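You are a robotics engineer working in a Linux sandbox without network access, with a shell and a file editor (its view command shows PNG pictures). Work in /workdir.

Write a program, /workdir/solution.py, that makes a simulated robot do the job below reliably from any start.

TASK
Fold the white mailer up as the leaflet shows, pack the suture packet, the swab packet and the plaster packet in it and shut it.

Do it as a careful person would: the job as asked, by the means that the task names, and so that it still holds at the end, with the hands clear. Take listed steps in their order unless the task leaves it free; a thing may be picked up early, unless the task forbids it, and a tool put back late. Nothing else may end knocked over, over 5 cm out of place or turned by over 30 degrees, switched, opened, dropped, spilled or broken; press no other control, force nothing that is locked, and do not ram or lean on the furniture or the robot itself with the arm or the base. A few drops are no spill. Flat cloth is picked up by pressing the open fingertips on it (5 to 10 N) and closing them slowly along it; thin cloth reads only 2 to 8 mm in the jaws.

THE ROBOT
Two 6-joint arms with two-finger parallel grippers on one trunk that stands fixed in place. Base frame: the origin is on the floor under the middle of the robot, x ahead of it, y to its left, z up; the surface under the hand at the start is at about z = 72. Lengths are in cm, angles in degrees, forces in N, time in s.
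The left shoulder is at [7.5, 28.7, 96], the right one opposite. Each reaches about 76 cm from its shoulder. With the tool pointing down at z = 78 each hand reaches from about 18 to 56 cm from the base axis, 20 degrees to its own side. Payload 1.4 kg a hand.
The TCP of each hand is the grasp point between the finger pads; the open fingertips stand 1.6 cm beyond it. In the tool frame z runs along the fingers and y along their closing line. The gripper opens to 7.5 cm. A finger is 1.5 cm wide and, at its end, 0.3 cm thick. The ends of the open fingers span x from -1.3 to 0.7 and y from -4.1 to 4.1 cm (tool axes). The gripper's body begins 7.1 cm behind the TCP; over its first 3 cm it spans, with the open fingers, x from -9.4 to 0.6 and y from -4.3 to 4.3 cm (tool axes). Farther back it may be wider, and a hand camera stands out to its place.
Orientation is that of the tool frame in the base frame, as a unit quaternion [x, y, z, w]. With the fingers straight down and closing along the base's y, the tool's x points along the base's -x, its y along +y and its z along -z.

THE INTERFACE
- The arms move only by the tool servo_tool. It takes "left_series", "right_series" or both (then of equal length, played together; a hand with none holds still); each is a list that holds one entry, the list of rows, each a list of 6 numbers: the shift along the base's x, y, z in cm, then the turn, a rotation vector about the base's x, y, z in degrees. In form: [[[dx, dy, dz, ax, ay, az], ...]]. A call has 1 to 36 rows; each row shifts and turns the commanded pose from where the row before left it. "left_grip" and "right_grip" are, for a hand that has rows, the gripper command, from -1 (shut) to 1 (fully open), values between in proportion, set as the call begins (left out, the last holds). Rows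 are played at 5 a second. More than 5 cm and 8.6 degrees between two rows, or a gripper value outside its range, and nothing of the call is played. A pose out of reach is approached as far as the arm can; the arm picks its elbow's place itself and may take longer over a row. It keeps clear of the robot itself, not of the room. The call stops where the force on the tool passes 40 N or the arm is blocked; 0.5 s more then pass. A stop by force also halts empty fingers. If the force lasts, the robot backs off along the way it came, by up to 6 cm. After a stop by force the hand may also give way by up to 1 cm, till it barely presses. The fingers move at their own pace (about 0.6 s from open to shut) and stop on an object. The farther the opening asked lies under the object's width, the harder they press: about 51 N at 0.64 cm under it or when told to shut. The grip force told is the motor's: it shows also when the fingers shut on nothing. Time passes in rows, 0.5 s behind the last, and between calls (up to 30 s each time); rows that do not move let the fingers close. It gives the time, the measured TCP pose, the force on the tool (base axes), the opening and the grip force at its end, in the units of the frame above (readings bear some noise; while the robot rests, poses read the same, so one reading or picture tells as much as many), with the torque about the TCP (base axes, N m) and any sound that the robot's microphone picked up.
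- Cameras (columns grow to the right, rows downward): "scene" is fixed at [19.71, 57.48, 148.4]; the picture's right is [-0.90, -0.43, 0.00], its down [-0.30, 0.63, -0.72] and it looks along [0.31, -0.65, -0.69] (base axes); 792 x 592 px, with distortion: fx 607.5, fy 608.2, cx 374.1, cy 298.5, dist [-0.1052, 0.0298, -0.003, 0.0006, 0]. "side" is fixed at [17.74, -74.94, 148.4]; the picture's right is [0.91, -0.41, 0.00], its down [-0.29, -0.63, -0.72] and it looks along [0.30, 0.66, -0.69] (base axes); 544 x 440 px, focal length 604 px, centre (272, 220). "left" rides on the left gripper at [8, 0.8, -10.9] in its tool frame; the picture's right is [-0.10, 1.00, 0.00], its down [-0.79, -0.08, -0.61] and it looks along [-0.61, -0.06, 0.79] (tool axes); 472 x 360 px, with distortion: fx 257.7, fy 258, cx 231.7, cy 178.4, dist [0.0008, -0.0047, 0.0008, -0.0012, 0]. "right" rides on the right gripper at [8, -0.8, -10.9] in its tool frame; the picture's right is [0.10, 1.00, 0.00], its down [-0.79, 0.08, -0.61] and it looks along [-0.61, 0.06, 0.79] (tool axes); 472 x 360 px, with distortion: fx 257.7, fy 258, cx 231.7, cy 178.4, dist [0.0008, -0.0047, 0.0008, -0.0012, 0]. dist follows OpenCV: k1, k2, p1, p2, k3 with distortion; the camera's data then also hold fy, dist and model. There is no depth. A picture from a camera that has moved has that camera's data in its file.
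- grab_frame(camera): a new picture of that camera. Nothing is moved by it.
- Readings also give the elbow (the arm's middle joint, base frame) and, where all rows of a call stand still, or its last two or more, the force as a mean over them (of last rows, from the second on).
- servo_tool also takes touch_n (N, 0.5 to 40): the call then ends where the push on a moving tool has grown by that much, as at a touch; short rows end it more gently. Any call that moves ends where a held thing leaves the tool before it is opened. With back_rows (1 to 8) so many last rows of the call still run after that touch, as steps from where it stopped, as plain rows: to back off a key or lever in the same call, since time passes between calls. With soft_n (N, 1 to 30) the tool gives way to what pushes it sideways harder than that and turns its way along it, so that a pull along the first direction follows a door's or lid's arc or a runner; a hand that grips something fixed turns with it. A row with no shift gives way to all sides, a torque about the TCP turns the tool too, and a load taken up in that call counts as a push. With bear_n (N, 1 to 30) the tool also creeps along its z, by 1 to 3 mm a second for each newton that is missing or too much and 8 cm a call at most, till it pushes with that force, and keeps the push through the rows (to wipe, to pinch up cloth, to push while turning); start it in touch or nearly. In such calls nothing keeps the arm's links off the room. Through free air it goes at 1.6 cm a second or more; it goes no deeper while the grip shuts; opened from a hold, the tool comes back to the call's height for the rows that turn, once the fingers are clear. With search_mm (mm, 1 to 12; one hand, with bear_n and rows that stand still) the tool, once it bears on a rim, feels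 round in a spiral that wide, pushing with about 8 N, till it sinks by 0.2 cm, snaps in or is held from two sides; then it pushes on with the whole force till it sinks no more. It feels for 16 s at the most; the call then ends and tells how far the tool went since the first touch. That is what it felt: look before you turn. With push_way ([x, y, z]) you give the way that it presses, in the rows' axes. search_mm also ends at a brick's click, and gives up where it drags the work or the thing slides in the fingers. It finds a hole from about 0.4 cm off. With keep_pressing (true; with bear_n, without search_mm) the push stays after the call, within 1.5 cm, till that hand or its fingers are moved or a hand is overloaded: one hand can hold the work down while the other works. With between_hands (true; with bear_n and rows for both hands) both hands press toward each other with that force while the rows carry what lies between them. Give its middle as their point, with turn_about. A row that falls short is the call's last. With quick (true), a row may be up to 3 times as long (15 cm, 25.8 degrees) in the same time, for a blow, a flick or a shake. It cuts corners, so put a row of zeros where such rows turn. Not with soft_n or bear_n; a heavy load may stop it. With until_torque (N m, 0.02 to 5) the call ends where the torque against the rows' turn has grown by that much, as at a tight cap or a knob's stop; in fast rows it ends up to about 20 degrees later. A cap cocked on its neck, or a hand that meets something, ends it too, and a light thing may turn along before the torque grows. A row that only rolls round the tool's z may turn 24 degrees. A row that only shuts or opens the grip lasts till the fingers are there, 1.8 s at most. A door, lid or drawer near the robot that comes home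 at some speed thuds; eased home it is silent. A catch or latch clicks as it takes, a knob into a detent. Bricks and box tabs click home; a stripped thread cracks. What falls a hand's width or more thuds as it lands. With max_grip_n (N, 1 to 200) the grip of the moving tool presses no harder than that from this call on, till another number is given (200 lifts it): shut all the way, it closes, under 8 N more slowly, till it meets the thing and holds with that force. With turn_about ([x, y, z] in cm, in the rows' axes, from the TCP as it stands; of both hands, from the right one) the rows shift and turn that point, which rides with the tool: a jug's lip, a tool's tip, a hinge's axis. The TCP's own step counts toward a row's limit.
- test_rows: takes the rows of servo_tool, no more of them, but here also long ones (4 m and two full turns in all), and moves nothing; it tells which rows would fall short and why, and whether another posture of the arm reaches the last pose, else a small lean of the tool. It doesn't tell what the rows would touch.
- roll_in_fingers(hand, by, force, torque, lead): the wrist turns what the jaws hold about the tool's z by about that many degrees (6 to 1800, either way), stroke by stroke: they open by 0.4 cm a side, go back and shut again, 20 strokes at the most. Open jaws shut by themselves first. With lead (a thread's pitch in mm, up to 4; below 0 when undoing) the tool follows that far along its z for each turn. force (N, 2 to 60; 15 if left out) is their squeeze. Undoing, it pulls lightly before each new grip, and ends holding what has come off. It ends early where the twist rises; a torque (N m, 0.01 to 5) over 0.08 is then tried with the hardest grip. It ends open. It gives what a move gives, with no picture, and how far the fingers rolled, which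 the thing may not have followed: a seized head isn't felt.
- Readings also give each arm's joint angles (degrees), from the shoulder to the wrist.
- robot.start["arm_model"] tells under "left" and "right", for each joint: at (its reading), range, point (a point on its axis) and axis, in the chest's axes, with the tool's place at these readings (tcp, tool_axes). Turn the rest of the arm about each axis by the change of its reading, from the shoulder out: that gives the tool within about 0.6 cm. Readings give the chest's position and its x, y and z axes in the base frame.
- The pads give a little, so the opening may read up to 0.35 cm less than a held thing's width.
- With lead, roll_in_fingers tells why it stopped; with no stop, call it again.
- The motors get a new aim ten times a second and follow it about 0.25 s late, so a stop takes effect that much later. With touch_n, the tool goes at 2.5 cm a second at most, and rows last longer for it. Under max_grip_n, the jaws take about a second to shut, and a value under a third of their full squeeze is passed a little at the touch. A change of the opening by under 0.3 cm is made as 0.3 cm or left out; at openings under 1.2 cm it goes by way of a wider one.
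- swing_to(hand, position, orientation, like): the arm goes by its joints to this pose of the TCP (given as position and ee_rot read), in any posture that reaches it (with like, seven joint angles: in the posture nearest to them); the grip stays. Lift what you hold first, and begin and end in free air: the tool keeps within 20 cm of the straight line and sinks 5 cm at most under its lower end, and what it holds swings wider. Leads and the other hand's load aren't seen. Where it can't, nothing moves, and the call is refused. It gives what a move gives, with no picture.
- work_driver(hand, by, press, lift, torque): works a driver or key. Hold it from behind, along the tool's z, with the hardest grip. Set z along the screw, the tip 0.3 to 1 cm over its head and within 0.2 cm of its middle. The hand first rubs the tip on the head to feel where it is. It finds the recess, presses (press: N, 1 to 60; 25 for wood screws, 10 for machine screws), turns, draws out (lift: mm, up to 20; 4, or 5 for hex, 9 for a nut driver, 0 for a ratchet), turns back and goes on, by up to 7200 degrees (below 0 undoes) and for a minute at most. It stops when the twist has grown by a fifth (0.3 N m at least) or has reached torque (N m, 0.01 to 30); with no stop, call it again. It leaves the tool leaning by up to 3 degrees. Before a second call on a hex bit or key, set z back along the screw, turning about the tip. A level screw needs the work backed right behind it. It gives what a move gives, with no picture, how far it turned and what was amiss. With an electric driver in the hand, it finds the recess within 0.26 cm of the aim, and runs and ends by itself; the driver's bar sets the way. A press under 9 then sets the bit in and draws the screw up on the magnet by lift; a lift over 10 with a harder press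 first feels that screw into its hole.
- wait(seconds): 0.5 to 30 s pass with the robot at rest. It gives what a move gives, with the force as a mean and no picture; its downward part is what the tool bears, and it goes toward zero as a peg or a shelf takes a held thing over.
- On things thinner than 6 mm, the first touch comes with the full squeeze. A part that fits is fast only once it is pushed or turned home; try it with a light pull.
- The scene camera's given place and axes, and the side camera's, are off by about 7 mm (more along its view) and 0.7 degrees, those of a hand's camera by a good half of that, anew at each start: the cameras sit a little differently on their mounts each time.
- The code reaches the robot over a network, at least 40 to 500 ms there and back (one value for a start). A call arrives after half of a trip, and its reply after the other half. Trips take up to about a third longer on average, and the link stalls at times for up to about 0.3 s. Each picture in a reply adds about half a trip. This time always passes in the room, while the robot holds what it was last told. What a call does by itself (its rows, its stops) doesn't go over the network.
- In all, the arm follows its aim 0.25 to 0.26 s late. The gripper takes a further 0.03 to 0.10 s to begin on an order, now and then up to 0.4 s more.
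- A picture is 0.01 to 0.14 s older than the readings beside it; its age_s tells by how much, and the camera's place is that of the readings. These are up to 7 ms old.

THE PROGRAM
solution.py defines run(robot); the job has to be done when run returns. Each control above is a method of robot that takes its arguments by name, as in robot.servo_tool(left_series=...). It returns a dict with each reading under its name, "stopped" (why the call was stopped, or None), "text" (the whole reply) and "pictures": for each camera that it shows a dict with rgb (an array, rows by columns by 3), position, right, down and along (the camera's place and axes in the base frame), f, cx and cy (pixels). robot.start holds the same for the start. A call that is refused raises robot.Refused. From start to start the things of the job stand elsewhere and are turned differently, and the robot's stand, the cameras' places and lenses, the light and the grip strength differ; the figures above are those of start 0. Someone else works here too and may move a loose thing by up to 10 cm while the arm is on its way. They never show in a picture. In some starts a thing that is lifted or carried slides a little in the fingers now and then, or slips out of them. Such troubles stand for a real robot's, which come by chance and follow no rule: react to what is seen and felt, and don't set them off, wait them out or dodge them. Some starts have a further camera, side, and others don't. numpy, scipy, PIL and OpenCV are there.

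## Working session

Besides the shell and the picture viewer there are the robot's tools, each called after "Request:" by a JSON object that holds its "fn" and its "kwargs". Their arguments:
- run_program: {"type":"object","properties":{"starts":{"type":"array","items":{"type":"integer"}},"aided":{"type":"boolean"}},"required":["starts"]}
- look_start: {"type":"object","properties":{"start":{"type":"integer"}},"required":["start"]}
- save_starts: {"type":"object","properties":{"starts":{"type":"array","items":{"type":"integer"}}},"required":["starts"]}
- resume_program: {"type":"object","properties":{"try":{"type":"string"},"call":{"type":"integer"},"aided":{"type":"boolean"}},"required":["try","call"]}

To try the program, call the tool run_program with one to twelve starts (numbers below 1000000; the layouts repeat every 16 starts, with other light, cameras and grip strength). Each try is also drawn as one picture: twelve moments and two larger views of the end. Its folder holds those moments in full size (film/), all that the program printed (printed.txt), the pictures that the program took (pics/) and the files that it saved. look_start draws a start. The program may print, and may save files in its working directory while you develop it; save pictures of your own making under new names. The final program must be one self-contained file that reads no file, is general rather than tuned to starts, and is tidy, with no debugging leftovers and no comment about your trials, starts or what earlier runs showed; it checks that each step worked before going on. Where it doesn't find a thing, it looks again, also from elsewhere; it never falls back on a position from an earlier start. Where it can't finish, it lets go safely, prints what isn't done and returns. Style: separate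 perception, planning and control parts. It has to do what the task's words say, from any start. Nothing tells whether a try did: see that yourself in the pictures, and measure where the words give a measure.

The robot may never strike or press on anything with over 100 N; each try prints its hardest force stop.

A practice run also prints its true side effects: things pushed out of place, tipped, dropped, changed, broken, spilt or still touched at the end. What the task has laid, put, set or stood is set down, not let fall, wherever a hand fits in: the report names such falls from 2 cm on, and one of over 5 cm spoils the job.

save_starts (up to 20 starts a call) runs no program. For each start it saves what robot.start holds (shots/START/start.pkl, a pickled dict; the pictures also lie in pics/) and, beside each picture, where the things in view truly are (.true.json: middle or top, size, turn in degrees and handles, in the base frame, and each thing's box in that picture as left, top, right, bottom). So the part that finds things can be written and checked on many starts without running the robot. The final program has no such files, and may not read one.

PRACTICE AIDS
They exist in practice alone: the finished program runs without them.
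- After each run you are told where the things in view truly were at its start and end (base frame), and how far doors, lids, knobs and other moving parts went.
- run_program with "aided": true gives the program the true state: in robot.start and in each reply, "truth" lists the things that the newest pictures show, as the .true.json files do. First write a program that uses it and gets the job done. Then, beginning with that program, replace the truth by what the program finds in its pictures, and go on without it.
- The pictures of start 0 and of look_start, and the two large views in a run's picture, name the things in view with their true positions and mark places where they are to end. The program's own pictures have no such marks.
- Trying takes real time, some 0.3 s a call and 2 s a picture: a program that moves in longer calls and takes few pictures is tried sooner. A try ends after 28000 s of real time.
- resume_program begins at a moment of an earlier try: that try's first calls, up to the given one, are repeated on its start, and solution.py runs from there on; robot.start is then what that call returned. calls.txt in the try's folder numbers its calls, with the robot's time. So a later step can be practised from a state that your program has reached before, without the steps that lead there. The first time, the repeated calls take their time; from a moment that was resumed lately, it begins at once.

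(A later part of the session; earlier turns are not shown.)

```bash
cd /workdir; cat src/40_plan.py; cat src/00_head.py
```

```text
# ======================================================================================
# Planning: waypoints in the mailer's frame
# ======================================================================================

OPEN = 7.5
DOWN = np.array([0, 0, -1.0])
TIP = np.array([-0.3, 0, 1.6])      # the end of the shut fingers in the tool frame
PADS = np.array([-0.5, 0, 0.8])     # where they hold a packet
MIDDLE = np.array([5, 0, CARD])     # of the flat blank
LEAST_X = 42                        # of the box, once the wrists need room in front of the trunk
SLOW, STEADY, FAST = 0.4, 1.0, 3.0  # cm a row


@dataclass
class Waypoint:
    side: int
    point: np.ndarray
    turn: np.ndarray
    push: np.ndarray    # the force that the hand is to exert there
    at: np.ndarray      # the point of the hand that is meant, in the tool frame
    pace: float


def raised(goal, height):
    return replace(goal, point=goal.point + [0, 0, height])


def backed(goal, distance):
    """The waypoint moved back along the fingers."""
    return replace(goal, point=goal.point - distance * goal.turn[:, 2])


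def posture(camera, pitch=0.0, roll=0.0):
    """Tool axes of a hand that points down, with its camera toward the azimuth `camera`.

    It leans toward its camera by `pitch`, and toward the azimuth camera + 90 by `roll`.
    """
    return about_z(camera) @ rotation([-roll, 0, 0]) @ rotation([0, pitch, 0]) @ np.diag([1.0, -1, -1])


def lowest(turn):
    """The point of the shut fingers' end that meets a level surface first."""
    return TIP + [np.clip(-3 * turn[2, 0], -0.5, 0.5), 0, 0]


def fingertip(turn, which, opening):
    """The same for one open finger's pad: +1 is the one toward which a positive roll leans."""
    return lowest(turn) + [0, -which * opening / 2, 0]


class Place:
    """Makes waypoints for one hand in the mailer's frame, mirrored so that v runs to the hand's side."""

    def __init__(self, mailer, side):
        self.mailer, self.side, self.origin = mailer, side, mailer.origin
        self.mirror = np.diag([1.0, side, 1.0])
        self.axes = about_z(mailer.yaw) @ self.mirror

    def __call__(self, point, turn, pace=STEADY, push=(0, 0, 0), at=TIP):
        return Waypoint(self.side, self.origin + self.axes @ point, self.axes @ turn @ self.mirror,
                        self.axes @ push, self.mirror @ at, pace)

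    def local(self, point):
        return self.axes.T @ (point - self.origin)

    def behind(self, name, spot, gap, folds):
        """The point `gap` off a panel's outer face, at a spot of the flat blank, if it were folded so."""
        turn, shift = self.mailer.with_folds(folds).panel_frames()[name]
        return self.local(turn @ self.mirror @ [*spot, -gap] + shift)

    def sweep(self, name, keys, pace=STEADY):
        """Waypoints behind a panel as it folds, through keys (fold, u, v, gap, posture)."""
        way = []
        for (*first, first_turn), (*last, last_turn) in zip(keys, keys[1:]):
            for share in steps(0, 1, 8 / max(abs(last[0] - first[0]), 8))[bool(way):]:
                fold, u, v, gap = first + share * (np.array(last) - first)
                turn = rotation(share * rotvec_of(last_turn @ first_turn.T)) @ first_turn
                point = self.behind(name, (u, v), gap, {name: fold})
                way.append(self(np.maximum(point, [-np.inf, -np.inf, 1.2]), turn, pace))
        return way


def parked(side):
    return Place(Mailer(0, 0, 0), side)((30, 33, 24), posture(170), FAST)


def standby(at):
    """Clear of the mailer however it is folded, with the hand's camera on it."""
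    if at.mailer.folds[part(at.side, "outer wall")] > 70:
        return at((0, 23, 21), posture(100, 33), FAST)
    return at((-3, 21, 18), posture(100, 20), FAST)


def second_look(mailer, side):
    return Place(mailer, side)((-7, 22, 25), posture(120, 22), FAST)


def table_looks(side):
    """Poses from which a hand's camera sees its half of the table."""
    at = Place(Mailer(0, 0, 0), side)
    return [at((40, 39, 22), posture(185)), at((29, 22, 24), posture(200, -8)), parked(side)]


def facing_robot(mailer, most=0):
    """The mailer as if it were turned about its middle to within so many degrees of straight."""
    yaw = np.clip(wrapped(mailer.yaw), -most, most)
    return mailer.moved_to(*(mailer.origin + (about_z(mailer.yaw) - about_z(yaw)) @ MIDDLE)[:2], yaw)


def calibration_looks(blank, side):
    """Poses over the blank that differ in all joints."""
    x, y, _ = facing_robot(blank).pose
    at = Place(Mailer(np.clip(x, 37, 43), np.clip(y, -10, 10), 0), side)
    return [at((0, 14, 10), posture(180, 10)), at((0, 12, 10), posture(180, 10, 35)),
            at((-6, 8, 10), posture(90, 25, -30)), at((-4, 8, 10), posture(150, 25, -25)),
            at((10, 13, 11), posture(180, 10, -50)), at((6, 10, 10), posture(90, 30, 35)), at((0, 16, 10), posture(90, 35))]


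def route(mailer, goal):
    """The mailer's poses as it is slid to a goal (x, y, yaw): its middle goes straight, and a big turn comes last."""
    turn = wrapped(goal[2] - mailer.yaw)
    first, last = (np.r_[pose[:2], 0] + about_z(pose[2]) @ MIDDLE for pose in (mailer.pose, goal))
    early = np.clip(turn, -25, 25)
    keys = [(first + share * (last - first), share * early) for share in steps(0, 1, 0.1)]
    keys += [(last, turned) for turned in steps(early, turn, 8)[1:]]
    return [mailer.moved_to(*(middle - about_z(mailer.yaw + turned) @ MIDDLE)[:2], wrapped(mailer.yaw + turned))
            for middle, turned in keys]


def needed_room(mailer, goal):
    """The cells that the mailer passes on its way to the work place, and those that the work there takes."""
    x = max(goal[0], LEAST_X)
    work = [np.array([(x + u, side * v) for u, v in half for side in SIDES])
            for half in (((-19, 29), (3, 29), (8, 21)), ((0, 21), (16, 21), (26, 19)))]
    fingers = np.c_[rectangle(-15, -11, -9, 9), np.zeros(4)] @ about_z(mailer.yaw).T + mailer.origin
    return cells_under([*work, fingers, *(panel for passing in route(mailer, goal) for panel in passing.corners())], 1.5)


@dataclass
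class Pinch:
    """How a hand straddles a flap, one finger on the card inside its crease and one behind its edge, and rolls it up."""
    side: int
    crease: tuple           # a point (u, v) of it
    camera: float
    inner: int              # which finger stands on the card
    length: float           # of the flap
    tilt: float = 48
    pitch: tuple = (0, 0)   # at first and at last
    most_inset: float = 2.0
    bite: float = 19
    dip: float = 4          # of the outer finger, so that it gets behind the edge of a flap that lies flat

    @property
    def inward(self):
        return self.inner * about_z(self.camera)[:, 1]

    def root(self, fold):
        """Where the inner finger stands."""
        inset = np.clip(OPEN - 0.45 - self.length * cosd(fold) - CARD * sind(fold), 0, self.most_inset)
        return np.array([*self.crease, CARD]) + inset * self.inward

    def waypoint(self, mailer, root, share, opening=OPEN, force=0, pace=STEADY, dip=0):
        turn = posture(self.camera, np.interp(share, (0, 1), self.pitch), self.inner * (share * self.tilt - dip))
        return Place(mailer, self.side)(root, turn, pace, force * DOWN, fingertip(turn, self.inner, opening))


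def front_wall_pinch(arms, mailer):
    """The pinch on the front wall that is in easiest reach where the mailer lies, or None."""
    def strain(pinch):
        root, arm = pinch.root(mailer.folds[FRONT]), arms[pinch.side]
        first, last = pinch.waypoint(mailer, root, 0, dip=pinch.dip), pinch.waypoint(mailer, root, 1, 2)
        if not arm.has_room_to_press(first):
            return np.inf
        return max(3, 1.5 * arm.shortfall(first), arm.shortfall(raised(first, 8)), arm.shortfall(last))

    def dip(side):
        """A hand that presses tips onto the finger that is farther from its shoulder."""
        outward = unit((mailer.origin - arms[side].points[0]) * [1, 1, 0])
        return 4 + 1.8 * min(outward @ about_z(mailer.yaw)[:, 0], 0)

    best = min((Pinch(side, (-HALF_DEPTH, v), camera, inner, HEIGHT, pitch=(0, pitch), dip=dip(side))
                for pitch, v, (camera, inner), side in product((20, 30, 5), (5.5, -5.5), ((90, -1), (270, 1)), SIDES)), key=strain)
    return best if strain(best) < 9 else None


def shift_into_reach(arms, blank, station):
    """The shortest drag after which the flat blank's front wall can be pinched up."""
    middle = blank.origin + about_z(blank.yaw) @ MIDDLE
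    homeward = (np.r_[station[:2], 0] + MIDDLE - middle) * [1, 1, 0]
    ways = sorted((about_z(azimuth)[:, 0] for azimuth in range(0, 360, 45)), key=lambda way: -way @ homeward)
    for length, way in product((3, 5, 8, 12), ways):
        x, y, _ = middle + length * way
        if station[0] < x < max(middle[0], 50) and abs(y) < max(abs(middle[1]), 14):
            if all(front_wall_pinch(arms, blank.moved_to(*blank.pose + share * length * way)) for share in (0.6, 1)):
                return length * way
    return homeward


def slide_by_front_wall(arms, mailer, goal):
    """The longest stretch of the route that a hand can go with the standing front wall in its fingers.

    Gives the hand's waypoints and the mailer as it then lies.
    """
    poses, best = route(mailer, goal), []
    for inward, pitch, v, (camera, way), side in product((0, 20), (15, 0, 30), (4, -4), ((90, 1), (270, -1)), SIDES):
        point = Place(mailer, side).behind("front wall", (-9.6, v), -CARD / 2, {})
        turn = posture(camera, pitch, way * (90 - mailer.folds["front wall"] - inward))
        stretch = [Place(pose, side)(point, turn) for pose in poses]
        if arms[side].reaches(stretch[len(best)], stretch[0], backed(stretch[0], 4), slack=3):
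            stretch = list(takewhile(lambda pose: arms[side].reaches(pose, raised(pose, 8), backed(pose, 3), slack=4), stretch))
            best = max(best, stretch, key=len)
        if len(best) == len(poses):
            break
    if len(best) < 2:
        raise Trouble("no hand reaches the front wall")
    return best, poses[len(best) - 1]


def packet_grasp(arm, side, packet):
    """The waypoint at which a hand takes a packet across its width, and its pitch; None if it is out of reach."""
    yaws = wrapped(packet.yaw - 90 - 60 * side, 180) + 60 * side + np.array([0, 180 * side])
    for pitch, roll in ((13, 0), (25, 0), (0, 0), (13, 8), (13, -8), (25, 8), (25, -8), (-15, 0)):
        for yaw in yaws:
            goal = Place(Mailer(packet.x, packet.y, yaw), side)((0, 0.5, packet.level + 1.2), posture(90, pitch, roll), at=PADS)
            if arm.reaches(goal, raised(goal, 5), backed(goal, 9)):
                return goal, pitch
    return None


def moved_along(goal, packet, moved):
    """The waypoint that lies to the moved packet as the given one does to the packet."""
    turn = about_z(wrapped(moved.yaw - packet.yaw, 180))
    return replace(goal, point=[moved.x, moved.y, 0] + turn @ (goal.point - [packet.x, packet.y, 0]), turn=turn @ goal.turn)


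def laid_down(side, packet, pitch):
    """The waypoint of a hand that sets down a packet which lies lengthwise ahead."""
    return Place(Mailer(packet.x, packet.y, 90 * side), side)((0, 0.5, 1.3), posture(90, pitch), at=PADS)


def lies_in(packet, cells):
    return (cells_under([packet.corners()]) & cells).any()


def free_spots(arm, side, packet, pitch, needed, others, bare):
    """The packet laid lengthwise ahead on spots that are free and in a hand's reach, the near and roomy ones first."""
    def share(cells, margin):
        return cv2.blur(np.float32(cells), [2 * int((size / 2 + margin) / CELL) + 1 for size in (packet.width, packet.length)])

    taken = needed | cells_under([other.corners() for other in others], 1.2)
    cost = (np.hypot(MAP_X - packet.x, MAP_Y - packet.y) + 6 * np.maximum(np.abs(MAP_Y) - 35, 0) + 0.5 * MAP_X
            + 200 * (1 - share(bare, 3)) + 200 * share(taken, 1.5))
    reach = np.hypot(MAP_X - arm.points[0, 0], MAP_Y - arm.points[0, 1])
    cost[(share(taken | ~bare, 0.7) > 0) | (np.abs(reach - 42) > 16) | (np.abs(side * MAP_Y - 21) > 21)] = np.inf
    while np.isfinite(cost.min()):
        spot = replace(packet, x=MAP_X.flat[cost.argmin()], y=MAP_Y.flat[cost.argmin()], yaw=0.0)
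        if arm.reaches(laid_down(side, spot, pitch), raised(laid_down(side, spot, pitch), 4), slack=3):
            yield spot
        cost[np.hypot(MAP_X - spot.x, MAP_Y - spot.y) < 0.9] = np.inf


def core(cells):
    """What is left of the needed room where the table has no more to spare."""
    return cv2.distanceTransform(np.uint8(cells), cv2.DIST_L2, 3) * CELL > 3


def packet_spot(arm, side, packet, pitch, needed, others, bare):
    """The best free spot for a packet that leaves one for the others that are in the way on its side."""
    waiting = [other for other in others if side * other.y > 0 and lies_in(other, needed)]
    for room, later in ((needed, waiting), (needed, []), (core(needed), [])):
        for spot in free_spots(arm, side, packet, pitch, room, others, bare):
            if all(any(free_spots(arm, side, other, 13, room, [spot], bare)) for other in later):
                return spot
    raise Trouble(f"there is no free spot for the {packet.name}")


EDGES_DOWN = posture(270, -50)      # the fingers' slanting edges lie level
EDGE = np.array([-2.4, 0, -0.3])    # a point of these edges
EAR_SPAN = 6.1                      # the opening of fingers that lie on both ears of a side


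def on_front_ear(at, wall, ear):
    """Waypoint of the front finger on the front ear, at these folds, with the other finger a little higher.

    It lies near the wall, since it would slip down the ear's slanting end.
    """
    name = part(at.side, "front ear")
    point = at.behind(name, (-11.38, 10.85), -CARD / 2, {FRONT: wall, name: ear})
    return at(point, rotation([0, -8, 0]) @ EDGES_DOWN, SLOW, at=EDGE + [0, EAR_SPAN / 2, 0])


def on_both_ears(at, wall, opening):
    return at(at.local(on_front_ear(at, wall, 84).point) + [opening / 2, 0, 0], EDGES_DOWN, SLOW, at=EDGE)


def there_and_back(way):
    return way, [replace(goal, pace=max(goal.pace, 1.2)) for goal in way[-2::-1]]


# The ways of shut fingers that get behind a flap and push it so far over that it springs back to square.

def front_wall_way(at):
    upright, turn = posture(90, 25), posture(90, 25, 20)
    u = -HALF_DEPTH - HEIGHT * cosd(at.mailer.folds["front wall"]) - 1.7
    over = at.sweep("front wall", [(90, -10.3, 0, 0.3, turn), (120, -10.3, 0, 0.3, turn), (152, -10.6, 0, 0.1, upright)])
    return there_and_back([at((u, 14, 13), upright), at((u, 0, 10), upright, FAST), at((u, 0, 2.5), upright),
                           at((min(u + 3, -7.5), 0, 3), turn), *over, replace(over[-1], push=12 * DOWN)])


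def back_wall_upright_way(at, now):
    """This one only pushes the back wall upright, by the tuck flap that stands out from it."""
    low, high = posture(180, 25, -50), posture(180, 10, -45)
    up = at.sweep(BACK, [(now, 23.3, 16, 2.5, low), (now, 23.3, 6.3, 2.5, low), (now + 10, 23.3, 6.3, 1.2, low),
                         (max(now + 15, 89), 23.3, 6.3, 0.5, high)])
    return [at((10, 21, 16), low), *up], at.sweep(BACK, [(77, 23.3, 6.3, 1.2, high), (77, 23.3, 17, 1.2, high)], 1.5)


def back_wall_way(at):
    up, away = back_wall_upright_way(at, at.mailer.folds[BACK])
    over = at.sweep(BACK, [(95, 23.3, 6.3, 0.6, posture(180, 10, -45)), (122, 21, 6.3, 0.4, posture(140, 0, -30)),
                           (128, 15, 4, 0.4, posture(100, 15, -15)), (132, 10.8, 2, 0.3, posture(90, 20, -10)),
                           (152, 10.8, 2, 0.1, posture(90, 20))])
    return [*up, *over, replace(over[-1], push=12 * DOWN)], [*over[::-1], *away]


def front_ear_way(at):
    name, first = part(at.side, "front ear"), posture(90, 40, 20)
    now = at.mailer.folds[name]
    way = at.sweep(name, [(now, -7.4, 13.2, 2, first), (now + 10, -7.4, 13.2, 0.4, first),
                          (max(now + 15, 90), -7.4, 12.9, 0.5, posture(90, 45, 5)),
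                          (156, -7.4, 12.8, 0.2, posture(90, 35, -5))], 0.8)
    return there_and_back([raised(way[0], 9), *way])


def back_ear_way(at):
    name, first = part(at.side, "back ear"), posture(180, 10, -55)
    now = at.mailer.folds[name]
    start = at.sweep(name, [(now, 7.8, 17, 2, first), (now, 7.8, 12.3, 2, first), (now + 10, 7.8, 12.3, 0.6, first),
                            (max(now + 15, 60), 7.8, 12.3, 0.6, posture(180, 20, -52))], 0.8)
    over = at.sweep(name, [(65, 7.8, 12.3, 0.6, posture(180, 20, -52)), (90, 7.8, 12.3, 0.5, posture(180, 28, -50)),
                           (125, 7.8, 12.3, 0.6, posture(180, 42, -40)), (154, 7.8, 12.3, 0.5, posture(180, 44, -25))], 0.8)
    return [at((2, 21, 12), first), *start, *over], [*there_and_back(over)[1], at((1, 18, 8), first, 2)]


def wing_way(at):
    name, first = part(at.side, "lid wing"), posture(180, 10, -55)
    now = at.mailer.folds[name]
    way = at.sweep(name, [(now, 16.6, 17, 2, first), (now, 16.6, 12.2, 2, first), (now + 10, 16.6, 12.2, 0.6, first),
                          (max(now + 15, 90), 16.6, 11.9, 0.5, posture(180, 28, -55)),
                          (145, 16.6, 11.9, 0.5, posture(180, 42, -48)), (178, 16.6, 12.0, 0.2, posture(180, 45, -45))], 0.8)
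    there, back = there_and_back([at((2, 21, 14), first), *way])
    return [*there, replace(there[-1], push=at.axes @ [4, 0, 0])], back
"""Folds the white mailer up, packs the three packets in it and shuts it.

Lengths are in cm, angles in degrees, forces in N. The mailer's own frame has its origin on the
table under the middle of its floor, u toward the lid, v to the left of that and z up.
"""
import re
from contextlib import contextmanager, suppress
from dataclasses import dataclass, field, replace
from functools import partial
from itertools import cycle, product, takewhile

import cv2
import numpy as np
from scipy.ndimage import map_coordinates
from scipy.optimize import least_squares
from scipy.spatial.transform import Rotation

TABLE_Z = 72.0
SIDES = LEFT, RIGHT = 1, -1
SIDE_NAME = {LEFT: "left", RIGHT: "right"}


class Trouble(Exception):
    """A step did not go as planned."""


class FellShort(Trouble):
    """An arm could not follow its command all the way."""


class GiveUp(Exception):
    """A step has failed too often."""


# ======================================================================================
# Geometry
# ======================================================================================

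def unit(vector):
    vector = np.asarray(vector, float)
    return vector / np.linalg.norm(vector, axis=-1, keepdims=True)


def cross_matrix(a):
    return np.array([[0, -a[2], a[1]], [a[2], 0, -a[0]], [-a[1], a[0], 0]])


def rotation(rotvec):
    """Matrix of a rotation vector in degrees."""
    return cv2.Rodrigues(np.radians(np.asarray(rotvec, float)))[0]


def rotvec_of(matrix):
    return np.degrees(Rotation.from_matrix(matrix).as_rotvec())


def about_z(angle):
    return rotation([0, 0, angle])


def cosd(angle):
    return np.cos(np.radians(angle))


def sind(angle):
    return np.sin(np.radians(angle))


def wrapped(angle, period=360):
    return (angle + period / 2) % period - period / 2


def steps(first, last, most):
    """Evenly spaced values from first to last, no more than `most` apart."""
    return np.linspace(first, last, int(np.ceil(abs(last - first) / most)) + 1)
```

```bash
cd /workdir; cat src/20_arm.py; cat dev/lg.sh; cat dev/e8.py; cat dev/hooks.py
```

```text
# ======================================================================================
# The arms: kinematics, and how the true pose differs from the one that is read
# ======================================================================================

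JOINTS = [0, 1, 3, 4, 5, 6]                                     # of the seven that are listed
STIFFNESS = np.array([75, 80, 72, 13, 11, 9.0])                 # N m per rad
FRICTION_LAG = np.array([0.35, 1.16, 0.85, 0.77, 0.68, 0.7])    # reading behind the command
BACKLASH = np.array([0.17, 0.08, 0.03, 0.04, 0.11, 0.09])       # link behind the reading
SAG = np.array([0, 0.02, 0, 0.3, 1.3, 0.4])                     # reading off the command, deg per N m
FLEX = np.array([0, 0.04, -0.03, 0.5, 1.15, 0])                 # link off the reading, deg per N m
COMPLIANCE = np.degrees(1 / STIFFNESS) + FLEX                   # link off the command, deg per N m of a push
# Spread of what calibration finds: joint zeros, camera mount (shift, turn), arm foot (shift, turn).
CALIBRATION_SPREAD = np.repeat([0.8, 2.5, 0.3, 0.35, 1.2, 0.8], 3)
# Sections of a finger, from its end up: z, least and greatest x, and thickness, in the tool frame.
FINGER = ((1.6, -0.85, 0.25, 0.24), (0, -2.2, 0.3, 0.6), (-2.7, -4.5, 0.45, 1.5), (-5.2, -9.2, 0.6, 2.35),
          (-7.1, -9.4, 0.6, 2.35))
HAND_CORNERS = np.array([(x, y, z) for x, y, z in ((9, 1.5, -10), (9.5, 1.5, -13), (-9.4, 6, -6), (0.6, 6, -6))
                         for y in (-y, y)])
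BEAM_CORNER = 16, 87    # x and z of its upper front edge


def hand_shapes(opening):
    """Convex pieces of the fingers and the gripper's body, in the tool frame."""
    pieces = [[(x, way * (opening / 2 + y), z) for z, *xs, thickness in pair for x in xs for y in (0, thickness)]
              for way in (1, -1) for pair in zip(FINGER, FINGER[1:])]
    return np.array([*pieces, [(x, y, z) for x in (-9.4, 0.6) for y in (-4.3, 4.3) for z in (-7.1, -10)]])


class Arm:
    def __init__(self, start, side):
        model = start["arm_model"][SIDE_NAME[side]]
        chest, axes = np.array(start["chest position"]), np.array(start["chest axes"])
        self.home = np.array(model["at"])[JOINTS]
        self.limits = np.array(model["range"], float)[JOINTS].T
        self.limits[0, 2] = 20      # the elbow stays short of where the arm is stretched
        self.points = np.array(model["point"])[JOINTS] @ axes + chest
        self.axes = unit(np.array(model["axis"])[JOINTS] @ axes)
        self.tcp = np.array(model["tcp"]) @ axes + chest
        self.tool = Rotation.from_matrix((np.array(model["tool_axes"]) @ axes).T).as_matrix()
        self.errors = np.zeros(len(CALIBRATION_SPREAD))

    def chain(self, q):
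        """TCP, tool axes, and a point and the direction of each joint's axis."""
        turn, shift, points, axes = np.eye(3), np.zeros(3), [], []
        for point, axis, angle in zip(self.points, self.axes, q - self.home):
            points.append(turn @ point + shift)
            axes.append(turn @ axis)
            turn = turn @ rotation(axis * angle)
            shift = points[-1] - turn @ point
        return turn @ self.tcp + shift, turn @ self.tool, np.array(points), np.array(axes)

    def pose(self, q):
        return self.chain(q)[:2]

    def solve(self, point, turn, q, at, limits):
        """Joint angles near q that bring the hand's point `at` to a pose; None if it is out of reach.

        Where a joint is at the end of its range, the hand may lean a little off the wanted turn.
        """
        low, high = limits + [[2], [-2]]
        for lever in (15, 1.5):
            for _ in range(25):
                tcp, tool, points, axes = self.chain(q)
                reached, twist = tcp + tool @ at, rotvec_of(turn @ tool.T)
                error = np.r_[point - reached, lever * np.radians(twist)]
                if np.linalg.norm(error) < 0.01:
                    return q
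                jacobian = np.vstack([np.cross(axes, reached - points).T, lever * axes.T])
                for _ in range(2):
                    step = np.degrees(jacobian.T @ np.linalg.solve(jacobian @ jacobian.T + 0.3 * np.eye(6), error))
                    jacobian[:, (q <= low) & (step < 0) | (q >= high) & (step > 0)] = 0
                q = np.clip(q + step * min(1, 25 / (np.abs(step).max() + 1e-9)), low, high)
                if np.abs(step).max() < 0.003:
                    break
        return q if np.linalg.norm(point - reached) < 0.2 and np.linalg.norm(twist) < 12 else None

    def torques(self, q, point, force):
        """What each joint bears when a force acts on the hand at a point."""
        _, _, points, axes = self.chain(q)
        return np.cross(axes, point - points) @ force / 100

    def weight_torques(self, q):
        tcp, tool, points, axes = self.chain(q)
        masses = ((1, 1.0, (points[1] + points[2]) / 2), (2, 1.1, (points[2] + points[3]) / 2),
                  (3, 0.5, 0.8 * points[3] + 0.2 * tcp), (5, 0.8, tcp + tool @ [-3, 0, -12]))
        return sum(np.cross(axes, middle - points)[:, 2] * (np.arange(6) <= link) * -0.0981 * mass
                   for link, mass, middle in masses)

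    def joint_errors(self, q, moving):
        return self.errors[:6] + FLEX * self.weight_torques(q) - BACKLASH * moving

    def true_pose(self, q, moving):
        """Where the TCP truly is at these readings; `moving` tells each joint's last direction."""
        tcp, tool = self.pose(q + self.joint_errors(q, moving))
        foot, tilt = self.points[0], rotation(self.errors[15:])
        return foot + self.errors[12:15] + tilt @ (tcp - foot), tilt @ tool

    def readings_for(self, point, turn, q, at):
        """Readings near q at which the hand's point `at` truly has this pose, backlash aside."""
        foot, tilt = self.points[0], rotation(self.errors[15:])
        errors = self.joint_errors(q, 0)
        found = self.solve(foot + tilt.T @ (point - foot - self.errors[12:15]), tilt.T @ turn, q + errors, at,
                           self.limits + errors)
        return None if found is None else found - errors

    def shortfall(self, goal, spare=1.2):
        """By how much the hand has to lean off a waypoint to get there with some reach to spare; inf if it can't."""
        point = goal.point + spare * unit(goal.point - self.points[1])
        q = self.solve(point, goal.turn, self.home, goal.at, self.limits + [[4], [-4]])
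        return np.inf if q is None or self.near_trunk(q) else np.linalg.norm(rotvec_of(goal.turn @ self.pose(q)[1].T))

    def has_room_to_press(self, goal):
        """A hard push takes the command well beyond the hand, both outward and toward the trunk."""
        nearer = replace(goal, point=goal.point - [2.5, 0, 0])
        return self.shortfall(goal, 3.5) < self.shortfall(goal) + 1 and np.isfinite(self.shortfall(nearer))

    def reaches(self, *waypoints, slack=1):
        return all(self.shortfall(goal) < slack for goal in waypoints)

    def near_trunk(self, q):
        """How far the hand is too near to the beam that carries the arms."""
        tcp, tool = self.pose(q)
        x, _, z = (tcp + HAND_CORNERS @ tool.T).T
        return max(np.minimum(BEAM_CORNER[0] - x, BEAM_CORNER[1] - z).max() + 3, 0)

    def clear_of_trunk(self, q):
        tcp, tool = self.pose(q)
        found = self.solve(tcp + [self.near_trunk(q), 0, 0], tool, q, np.zeros(3), self.limits)
        return q if found is None else found

    def true_camera(self, view):
        """Place and axes (rows) of the hand's camera when it took this view."""
        tcp, tool = view.read_pose
        true_tcp, true_tool = self.true_pose(view.joints, view.moving)
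        offset = tool.T @ (view.read_position - tcp) + self.errors[6:9]
        return true_tcp + true_tool @ offset, view.read_axes @ tool @ (true_tool @ rotation(self.errors[9:12])).T

    def calibrate(self, sightings):
        """Fits the arm's errors to (view, found camera place, found axes, covariance) of several views."""
        for _ in range(4):
            normal, right = np.diag(CALIBRATION_SPREAD ** -2), -self.errors / CALIBRATION_SPREAD ** 2
            misfits = []
            for view, position, axes, covariance in sightings:
                expected, expected_axes = self.true_camera(view)
                misfit = np.r_[position - expected, rotvec_of(axes.T @ expected_axes)]
                _, tool, points, joint_axes = self.chain(view.joints)
                by_joints = np.vstack([np.radians(np.cross(joint_axes, expected - points).T), joint_axes.T])
                by_foot = np.eye(6)
                by_foot[:3, 3:] = -np.radians(cross_matrix(expected - points[0]))
                jacobian = np.hstack([by_joints, np.kron(np.eye(2), tool), by_foot])
                weight = np.linalg.inv(covariance + 0.1 ** 2 * by_joints @ by_joints.T + 0.03 ** 2 * np.eye(6))
                misfits.append(np.sqrt(misfit @ weight @ misfit / 6))
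                if self.errors.any():
                    weight = weight / (1 + (misfits[-1] / 3) ** 2)
                normal += jacobian.T @ weight @ jacobian
                right += jacobian.T @ weight @ misfit
            self.errors = self.errors + np.linalg.solve(normal, right)
        return np.array(misfits)


#!/bin/bash
# lg.sh run first last [filter-out regex]
sed -n "/^$2 /,/^$3 /p" /workdir/runs/$1/log.txt | grep -v "_spy\|look<\|stand_by${4:+\|$4}" | sed -E 's/ stops so far.*//; s/box ([0-9.]+) ([-0-9.]+) /\1,\2,/; s/follow<//; s/_side_wall//g; s/ \|  \|/ |/; s/ t[0-9]+ / /; s/stopped:stopped in row/STOP/; s/ \((right|left) hand\): the//; s/\[ +/[/g; s/  +/ /g' | cut -c1-${W:-125}
import time
_track=track_mailer
def track_mailer(views,before,stirred):
    t=time.process_time(); fit=_track(views,before,stirred); track_mailer.last=f'{len(views)}v {time.process_time()-t:.1f}s {fit.share:.2f}/{fit.expected.sum():.0f}'; return fit
_survey=Job.survey
OVERRIDE=False
def _checked_survey(self,*sides):
    spy=self.crew.robot; lost=None
    try: _survey(self,*sides)
    except Trouble as e: lost=e
    if not spy.truth or getattr(spy.job,'frame',None) is None:
        spy.say(spy.n,'SEEN',track_mailer.last,self.mailer.pose,*[f'{short(n)}={v:.0f}' for n,v in self.mailer.folds.items() if abs(v)>3],'LOST' if lost else '')
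        if lost: raise lost
        return
    T,M,ages=spy.true_mailer(),self.mailer,spy.ages(); d=(M.origin-T.origin)@about_z(T.yaw); dy=wrapped(M.yaw-T.yaw)
    far=SIDE_NAME[-sides[0]] if len(sides)==1 else '#'
    err={n:whole_fold(M,n)-whole_fold(T,n) for n in FLAPS if ages[n]<len(sides) and not n.startswith(far)}
    wrong=[n for n,e in err.items() if abs(e)>15]; off=np.linalg.norm(d)>.9 or abs(dy)>3.5
    spy.say(spy.n,'SEEN',track_mailer.last,f'd {d[0]:.2f} {d[1]:.2f} {dy:.1f}',*[f'{short(n)}{whole_fold(T,n):.0f}{e:+.0f}' for n,e in err.items() if abs(e)>3.5],'WRONG' if wrong or off else '','LOST' if lost else '')
    if OVERRIDE and (wrong or off or lost):
        self.mailer=replace(T,folds={n:T.folds[n] if ages[n]<len(sides) else M.folds[n] for n in CREASES}); self.stirred={}
    elif lost: raise lost
Job.survey=_checked_survey
_take=Crew.take
def _timed_take(self,reply):
    if reply.get('t',0)>2000 and not getattr(self,'late',0): self.late=1; raise GiveUp('dev time limit')
    return _take(self,reply)
Crew.take=_timed_take

# ---------------------------------------------------------------- development hooks
import sys,os,inspect,copy; sys.path.insert(0,'/workdir/dev')
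import ck
np.set_printoptions(precision=1,suppress=True,linewidth=200)
def short(n): return n.replace('white mailer ','').replace('right ','R').replace('left ','L').replace(' wall','').replace('wall ','').replace('front ear','fe').replace('back ear','be').replace('lid wing','wing').replace(' flap','').replace('outer','out').replace('inner','in')
_rtj=Hand.command_for
def _spy_rtj(self,q,at=TIP,push=np.zeros(3)): self.at=at; return _rtj(self,q,at,push)
Hand.command_for=_spy_rtj
_look=Crew.look
def _spy_look(self,camera):
    v=_look(self,camera); s=self.robot
    if isinstance(s,Spy):
        w=copy.copy(v); w.rgb=cv2.imencode('.png',np.ascontiguousarray(v.rgb))[1]; w.grey=w.blocked=None; w.hidden=np.packbits(v.hidden>0)
        ck.dump((s.n,camera,w,s.true_mailer() if s.truth else None,s.job.mailer,{k:t for k,t in s.truth.items() if 'packet' in k},dict(s.job.stirred),inspect.stack(0)[2 if '<' in inspect.stack(0)[1].function else 1].function,s.ages()),s.views,globals())
    return v
Crew.look=_spy_look
class Spy:
    def __init__(s,robot):
        s.robot=robot; s.Refused=robot.Refused; s.start=robot.start; s.n=0; s.log=open('log.txt','w'); s.views=open('views.pkl','wb'); s.truth={}; s.shown={}; s.job=None
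        s.skip_to=None; s.stop_at='#'; s.resumed=robot.start.get('t',1)>0; s.note(s.start)
        if s.resumed:
            run,n,s.skip_to,s.stop_at=open('/workdir/dev/resume.txt').read().split(); s.n=int(n)
            s.old,s.truth,s.start,s.extra=ck.load(open(f'/workdir/runs/{run}/ck_{n}.pkl','rb'),globals(),s)
    def mark(s,label='',extra=None):
        ck.dump((s.job,s.truth,dict(s.start,pictures={}),extra),open(f'ck_{s.n}.pkl','wb'),globals(),s); s.say(s.n,'MARK',label)
    def note(s,r):
        for t in r.get('truth') or []: s.truth[t['name']]=dict(t,n=s.n)
    def ages(s): return {n:s.n-s.truth.get('white mailer '+n,{'n':-999})['n'] for n in CREASES}
    def true_mailer(s):
        m=s.truth['white mailer']; f=dict(s.job.mailer.folds) if s.job.mailer else dict.fromkeys(CREASES,0.)
        f.update({n:s.truth['white mailer '+n]['now'] for n in CREASES if 'white mailer '+n in s.truth})
        M=Mailer(*m['centre'][:2],wrapped(m['yaw']+90),f)
        if getattr(s.job,'frame',None) is not None: a,b=s.job.frame; M=M.moved_to(*(b.origin+about_z(b.yaw-a.yaw)@(M.origin-a.origin))[:2],wrapped(M.yaw+b.yaw-a.yaw))
        return M
    def say(s,*a): print(*a,file=s.log,flush=True)
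    def __getattr__(s,name):
        def call(**a):
            s.n+=1; r=getattr(s.robot,name)(**a); s.note(r); who=[f.function for f in inspect.stack(0)[1:7] if f.function not in('send','play','take','<listcomp>','run','_spy_look')][:2]; txt=''
            if 'white mailer' in s.truth:
                m=s.true_mailer(); ch={n:v for n,v in m.folds.items() if abs(v-s.shown.get(n,0))>2}; s.shown.update(ch); tilt=s.truth['white mailer']['tilt']
                txt=f"box {m.x:.1f} {m.y:.1f} {m.yaw:.0f}{' T%d'%tilt if tilt>1 else ''} | "+' '.join(f'{short(n)}={v:.0f}' for n,v in ch.items())
            else: m=s.job.mailer
            for side,h in s.job.crew.hands.items():
                if h.name+'_series' in a and m is not None:
                    h.read(r); P=Place(m,side)
                    at=getattr(h,'at',TIP); at=at if abs(at[1])<.01 else np.array([at[0],np.sign(at[1])*h.opening/2,at[2]])
                    txt+=f" | {h.name[0]} {P.local(h.point(at))} F{np.round(P.axes.T@-h.force).astype(int)} op{h.opening:.1f}"+(f" g{h.squeeze:.0f}" if h.squeeze>1 and h.opening>.05 else '')
            s.say(f"{s.n} t{r.get('t',0):.0f} {'<'.join(who)}",txt,*[f'{k}:{v}' for k,v in r.items() if not k.startswith(('left_','right_','chest','left joints','right joints','stopped in')) and k not in('text','t','truth','pictures','taken') and v]); return r
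        return call
def dev_job(robot):
    spy=Spy(robot); job=spy.job=Job(spy)
    if spy.resumed:
        crew=job.crew; job.__dict__.update(spy.old.__dict__); crew.__dict__.update(job.crew.__dict__); job.crew=crew
    return spy,job

_achieve=Job.achieve
def _spy_achieve(self,what,done,step,*a,tries=4):
    spy=self.crew.robot
    if spy.skip_to and spy.skip_to not in what: return
    spy.skip_to=None
    if spy.stop_at in what: raise GiveUp('dev stop')
    def logged(*a):
        if 'straight' not in what or True: spy.mark(what)
        try: step(*a)
        except Trouble as e: spy.say(spy.n,'TROUBLE',e); raise
    _achieve(self,what,done,logged,*a,tries=tries)
Job.achieve=_spy_achieve
_bear=Job.get_bearings
def _spy_bear(self):
    _bear(self); spy=self.crew.robot
    if spy.truth:
        t=spy.true_mailer(); self.frame=t,self.mailer
        spy.say(spy.n,'BEARINGS off',self.mailer.pose-t.pose,'station',self.station,list(self.crew.fixed_poses),*[f"{k[:3]} {np.hypot(p.x-spy.truth[k]['centre'][0],p.y-spy.truth[k]['centre'][1]):.1f}" for k,p in self.packets.items() if k in spy.truth])
    for h in self.crew.hands.values(): spy.say('cal',h.arm.errors)
Job.get_bearings=_spy_bear
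def run(robot):
    spy,job=dev_job(robot)
    try: job.do(); print('DONE')
    except GiveUp as e: print('GAVE UP',e)
    spy.mark('end')
    with suppress(Trouble): job.crew.swing(*map(parked,SIDES),openings=dict.fromkeys(SIDES,OPEN))
    job.crew.look('scene')
```

```bash
cd /workdir; for r in 72 73 75 78 64; do echo == $r; grep -n "hold_lid" runs/055_start$r/log.txt | grep -v "look<" | sed -E 's/ stops so far.*//; s/box ([0-9.]+) ([-0-9.]+) /\1,\2,/; s/follow<//; s/\[ +/[/g; s/  +/ /g' | cut -d: -f2- | cut -c1-140; done
```

```text
== 72
476 t1163 swing<hold_lid 42.3,-0.2,-0 | | r [5.5 15.1 20.2] F[6 -3 2] op5.0
478 t1168 hold_lid 42.3,-0.2,-0 | | r [5.7 1.9 18.3] F[2 -2 1] op5.0
479 t1171 grip<hold_lid 43.2,-0.1,-1 | back=89 tuck=2 | r [5.2 1.8 18.4] F[5 -4 0] op0.2 g52
480 t1172 hold_lid 43.2,-0.1,-1 | | r [5.2 1.8 18.4] F[-3 0 -12] op0.2 g52
494 t1217 swing<hold_lid 43.8,0.2,-2 | | r [5.4 15.2 20.1] F[7 -3 2] op5.0
496 t1222 hold_lid 43.8,0.2,-2 | | r [5.4 2.4 18.1] F[4 -3 0] op5.0
497 t1225 grip<hold_lid 44.8,0.3,-3 | | r [4.9 2.1 18. ] F[4 -1 0] op0.2 g52
498 t1226 hold_lid 44.7,0.3,-3 | | r [5. 2.1 17.8] F[2 -3 -8] op0.2 g52
522 t1296 swing<hold_lid 42.6,0.5,-0 | | r [5. 15.1 20.1] F[6 -3 1] op5.0
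524 t1300 hold_lid 42.6,0.5,-0 | | r [5.3 2. 18.2] F[6 -4 2] op5.0
525 t1303 grip<hold_lid 42.8,0.5,-0 | tuck=5 | r [5.6 1.7 18.4] F[1 -1 -2] op0.2 g52
526 t1305 hold_lid 42.8,0.5,-0 T2 | | r [5.6 1.6 18.4] F[6 -6 -6] op0.2 g52
540 t1347 swing<hold_lid 42.8,0.6,-1 | | l [5.2 15.4 20. ] F[6 -2 3] op5.0
542 t1352 hold_lid 42.8,0.6,-1 | | l [5.8 1.8 18.3] F[-3 1 -1] op5.0
543 t1355 grip<hold_lid 42.8,0.6,-1 T2 | tuck=3 | l [5.7 1.8 17.8] F[0 -2 -1] op0.2 g52
544 t1357 hold_lid 42.8,0.6,-1 T2 | | l [5.6 1.8 17.7] F[2 -2 -8] op0.2 g52
561 t1410 swing<hold_lid 44.2,0.6,-0 | | l [5.4 15. 20.2] F[6 -4 2] op5.0
563 t1414 hold_lid 44.2,0.6,-0 | | l [5.2 1.8 16.5] F[-4 1 -1] op5.0
564 t1418 grip<hold_lid 44.3,0.8,-0 | | l [5.3 1.3 17. ] F[-5 2 -2] op0.2 g52
565 t1419 hold_lid 44.4,0.8,-0 | | l [5.2 1.3 16.9] F[5 -5 -4] op0.2 g52
== 73
627 t1501 swing<hold_lid 41.9,-0.1,-3 | | r [5.7 15.2 20.1] F[5 -2 2] op5.0
629 t1505 hold_lid 41.9,-0.1,-3 | | r [6.1 2. 18.2] F[5 -3 2] op5.0
630 t1508 grip<hold_lid 42.1,-0.1,-4 T2 | tuck=5 | r [6.3 1.7 18.4] F[-3 1 -3] op0.2 g51
631 t1509 hold_lid 42.1,-0.1,-4 T2 | | r [6.2 1.7 18.3] F[-1 0 -10] op0.2 g51
645 t1553 swing<hold_lid 42.1,-0.0,-4 | | l [5.7 14.9 20.3] F[7 -1 2] op5.0
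647 t1557 hold_lid 42.1,-0.0,-4 | | l [7. 1.2 18. ] F[6 -3 1] op5.0
648 t1560 grip<hold_lid 44.5,-0.2,-4 | front=90 lid=2 | l [4.9 1.2 17.5] F[0 1 0] op0.2 g51
649 t1561 hold_lid 44.4,-0.4,-4 | lid=5 tuck=-4 | l [4.4 1.4 17.2] F[-1 1 -8] op0.2 g51
673 t1630 swing<hold_lid 42.7,0.5,-2 | | l [5.1 14.6 20.1] F[5 -2 2] op5.0
675 t1635 hold_lid 42.7,0.5,-2 | | l [5.1 1.7 18.2] F[6 -5 2] op5.0
676 t1638 grip<hold_lid 43.1,0.5,-2 | | l [5. 1.6 18.2] F[6 -4 -1] op0.2 g50
677 t1639 hold_lid 43.1,0.5,-2 | | l [5. 1.5 18.1] F[0 -1 -10] op0.2 g51
694 t1691 swing<hold_lid 43.1,0.4,-2 | | l [5.3 14.7 20.1] F[5 -2 2] op5.0
696 t1696 hold_lid 43.1,0.4,-2 | | l [5.4 1.9 18.3] F[6 -4 2] op5.0
697 t1698 grip<hold_lid 43.1,0.4,-2 | lid=-2 tuck=4 | l [5.6 1.6 18.4] F[7 -5 0] op0.2 g50
698 t1700 hold_lid 43.1,0.4,-2 | | l [5.6 1.6 18.3] F[0 -1 -11] op0.2 g51
777 t1892 swing<hold_lid 42.1,0.7,-8 | | r [1.3 15.4 17.2] F[-1 1 -2] op5.0
779 t1896 hold_lid 42.1,0.7,-8 | | r [3.2 2.2 17.4] F[2 -2 -2] op5.0
780 t1898 grip<hold_lid 42.3,0.4,-8 | | r [3. 1.8 17.2] F[2 -2 -2] op0.2 g51
781 t1900 hold_lid 42.2,0.5,-9 | | r [3.1 2. 17. ] F[1 -2 -8] op0.2 g51
== 75
372 t918 swing<hold_lid 42.0,-0.3,-2 | | r [5.7 15. 20.1] F[7 -3 2] op5.0
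374 t922 hold_lid 42.0,-0.3,-2 | | r [6. 1.8 18.2] F[5 -4 2] op5.0
375 t925 grip<hold_lid 42.8,-0.1,-2 | | r [5.3 2. 17.5] F[-2 2 -1] op0.2 g52
376 t927 hold_lid 42.8,-0.2,-2 | lid=1 | r [5.3 1.9 17.2] F[-4 3 -10] op0.2 g52
390 t972 swing<hold_lid 43.5,-0.2,-2 | | l [5.1 15. 20.2] F[6 -2 2] op5.0
392 t977 hold_lid 43.5,-0.2,-2 | | l [5.5 1.8 18.4] F[3 -3 0] op5.0
393 t980 grip<hold_lid 43.7,-0.2,-2 | tuck=2 | l [5.5 1.7 18.3] F[3 -3 -1] op0.2 g52
394 t981 hold_lid 43.7,-0.2,-2 | | l [5.7 1.5 18.2] F[3 -5 -8] op0.2 g53
411 t1034 swing<hold_lid 43.9,-0.2,-2 | | l [4.9 15.1 20.1] F[6 -2 2] op5.0
413 t1039 hold_lid 43.9,-0.2,-2 | | l [5.4 1.9 18.3] F[4 -3 1] op5.0
414 t1042 grip<hold_lid 43.9,-0.2,-2 | lid=-1 | l [5.7 1.7 18.1] F[-2 0 -2] op0.2 g52
415 t1044 hold_lid 43.9,-0.2,-2 | | l [5.7 1.6 18. ] F[-2 1 -10] op0.2 g52
== 78
442 t1086 swing<hold_lid 42.2,0.0,-3 | | r [5.6 15.2 20. ] F[5 -3 2] op5.0
444 t1090 hold_lid 42.2,0.0,-3 | | r [6. 2. 18.2] F[6 -5 2] op5.0
445 t1093 grip<hold_lid 42.4,0.0,-3 T2 | tuck=4 | r [6.1 1.7 18.2] F[3 -2 0] op0.2 g52
446 t1094 hold_lid 42.4,0.0,-3 T2 | | r [6.2 1.7 18.2] F[-3 1 -13] op0.2 g52
460 t1138 swing<hold_lid 43.3,0.0,-4 | | l [5.1 14.9 20. ] F[5 -2 1] op5.0
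462 t1142 hold_lid 43.3,0.0,-4 | | l [6. 1.6 18.2] F[3 -3 0] op5.0
463 t1145 grip<hold_lid 43.4,0.0,-4 | | l [5.6 1.8 16.8] F[-5 2 -1] op0.2 g51
464 t1147 hold_lid 43.4,0.0,-4 | | l [5.7 1.7 16.7] F[-1 -1 -9] op0.2 g52
481 t1198 swing<hold_lid 44.5,-0.3,-3 | | l [5. 14.7 20. ] F[7 -2 3] op5.0
483 t1203 hold_lid 44.5,-0.3,-3 | | l [5.4 1.8 18.4] F[3 -2 0] op5.0
484 t1206 grip<hold_lid 44.5,-0.2,-3 | | l [5.5 1.6 18.2] F[3 -2 0] op0.2 g52
485 t1207 hold_lid 44.5,-0.2,-3 | | l [5.4 1.6 18.1] F[4 -4 -8] op0.2 g52
== 64
576 t1438 swing<hold_lid 42.5,-0.1,0 | | r [5.6 14.9 20. ] F[7 -3 3] op5.0
578 t1442 hold_lid 42.5,-0.1,0 | | r [5.5 2.1 18.6] F[2 -1 -1] op5.0
579 t1445 grip<hold_lid 42.5,-0.1,0 | tuck=3 | r [5.6 2.1 18.5] F[1 -2 -2] op0.2 g51
580 t1446 hold_lid 42.6,-0.1,0 | | r [5.5 2. 18.6] F[3 -2 -10] op0.2 g51
594 t1491 swing<hold_lid 42.6,0.0,-1 | | l [5.4 15.2 20.1] F[6 -3 2] op5.0
596 t1496 hold_lid 42.6,0.0,-1 | | l [5.6 1.9 18.2] F[6 -4 1] op5.0
597 t1499 grip<hold_lid 42.8,-0.1,0 | tuck=3 | l [5.7 1.8 18.3] F[0 -1 -1] op0.2 g51
598 t1500 hold_lid 42.8,-0.1,0 | | l [5.7 1.8 18.2] F[4 -3 -7] op0.2 g51
615 t1555 swing<hold_lid 43.7,0.1,0 | | l [5.6 14.7 20.1] F[6 -3 1] op5.0
617 t1559 hold_lid 43.7,0.1,0 | | l [5.4 1.8 18.3] F[5 -4 1] op5.0
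618 t1562 grip<hold_lid 43.8,0.1,0 | lid=-3 tuck=6 | l [5.7 1.4 18.4] F[0 -1 -3] op0.2 g51
619 t1564 hold_lid 43.8,0.1,0 | | l [5.7 1.5 18.4] F[5 -5 -6] op0.2 g51
```

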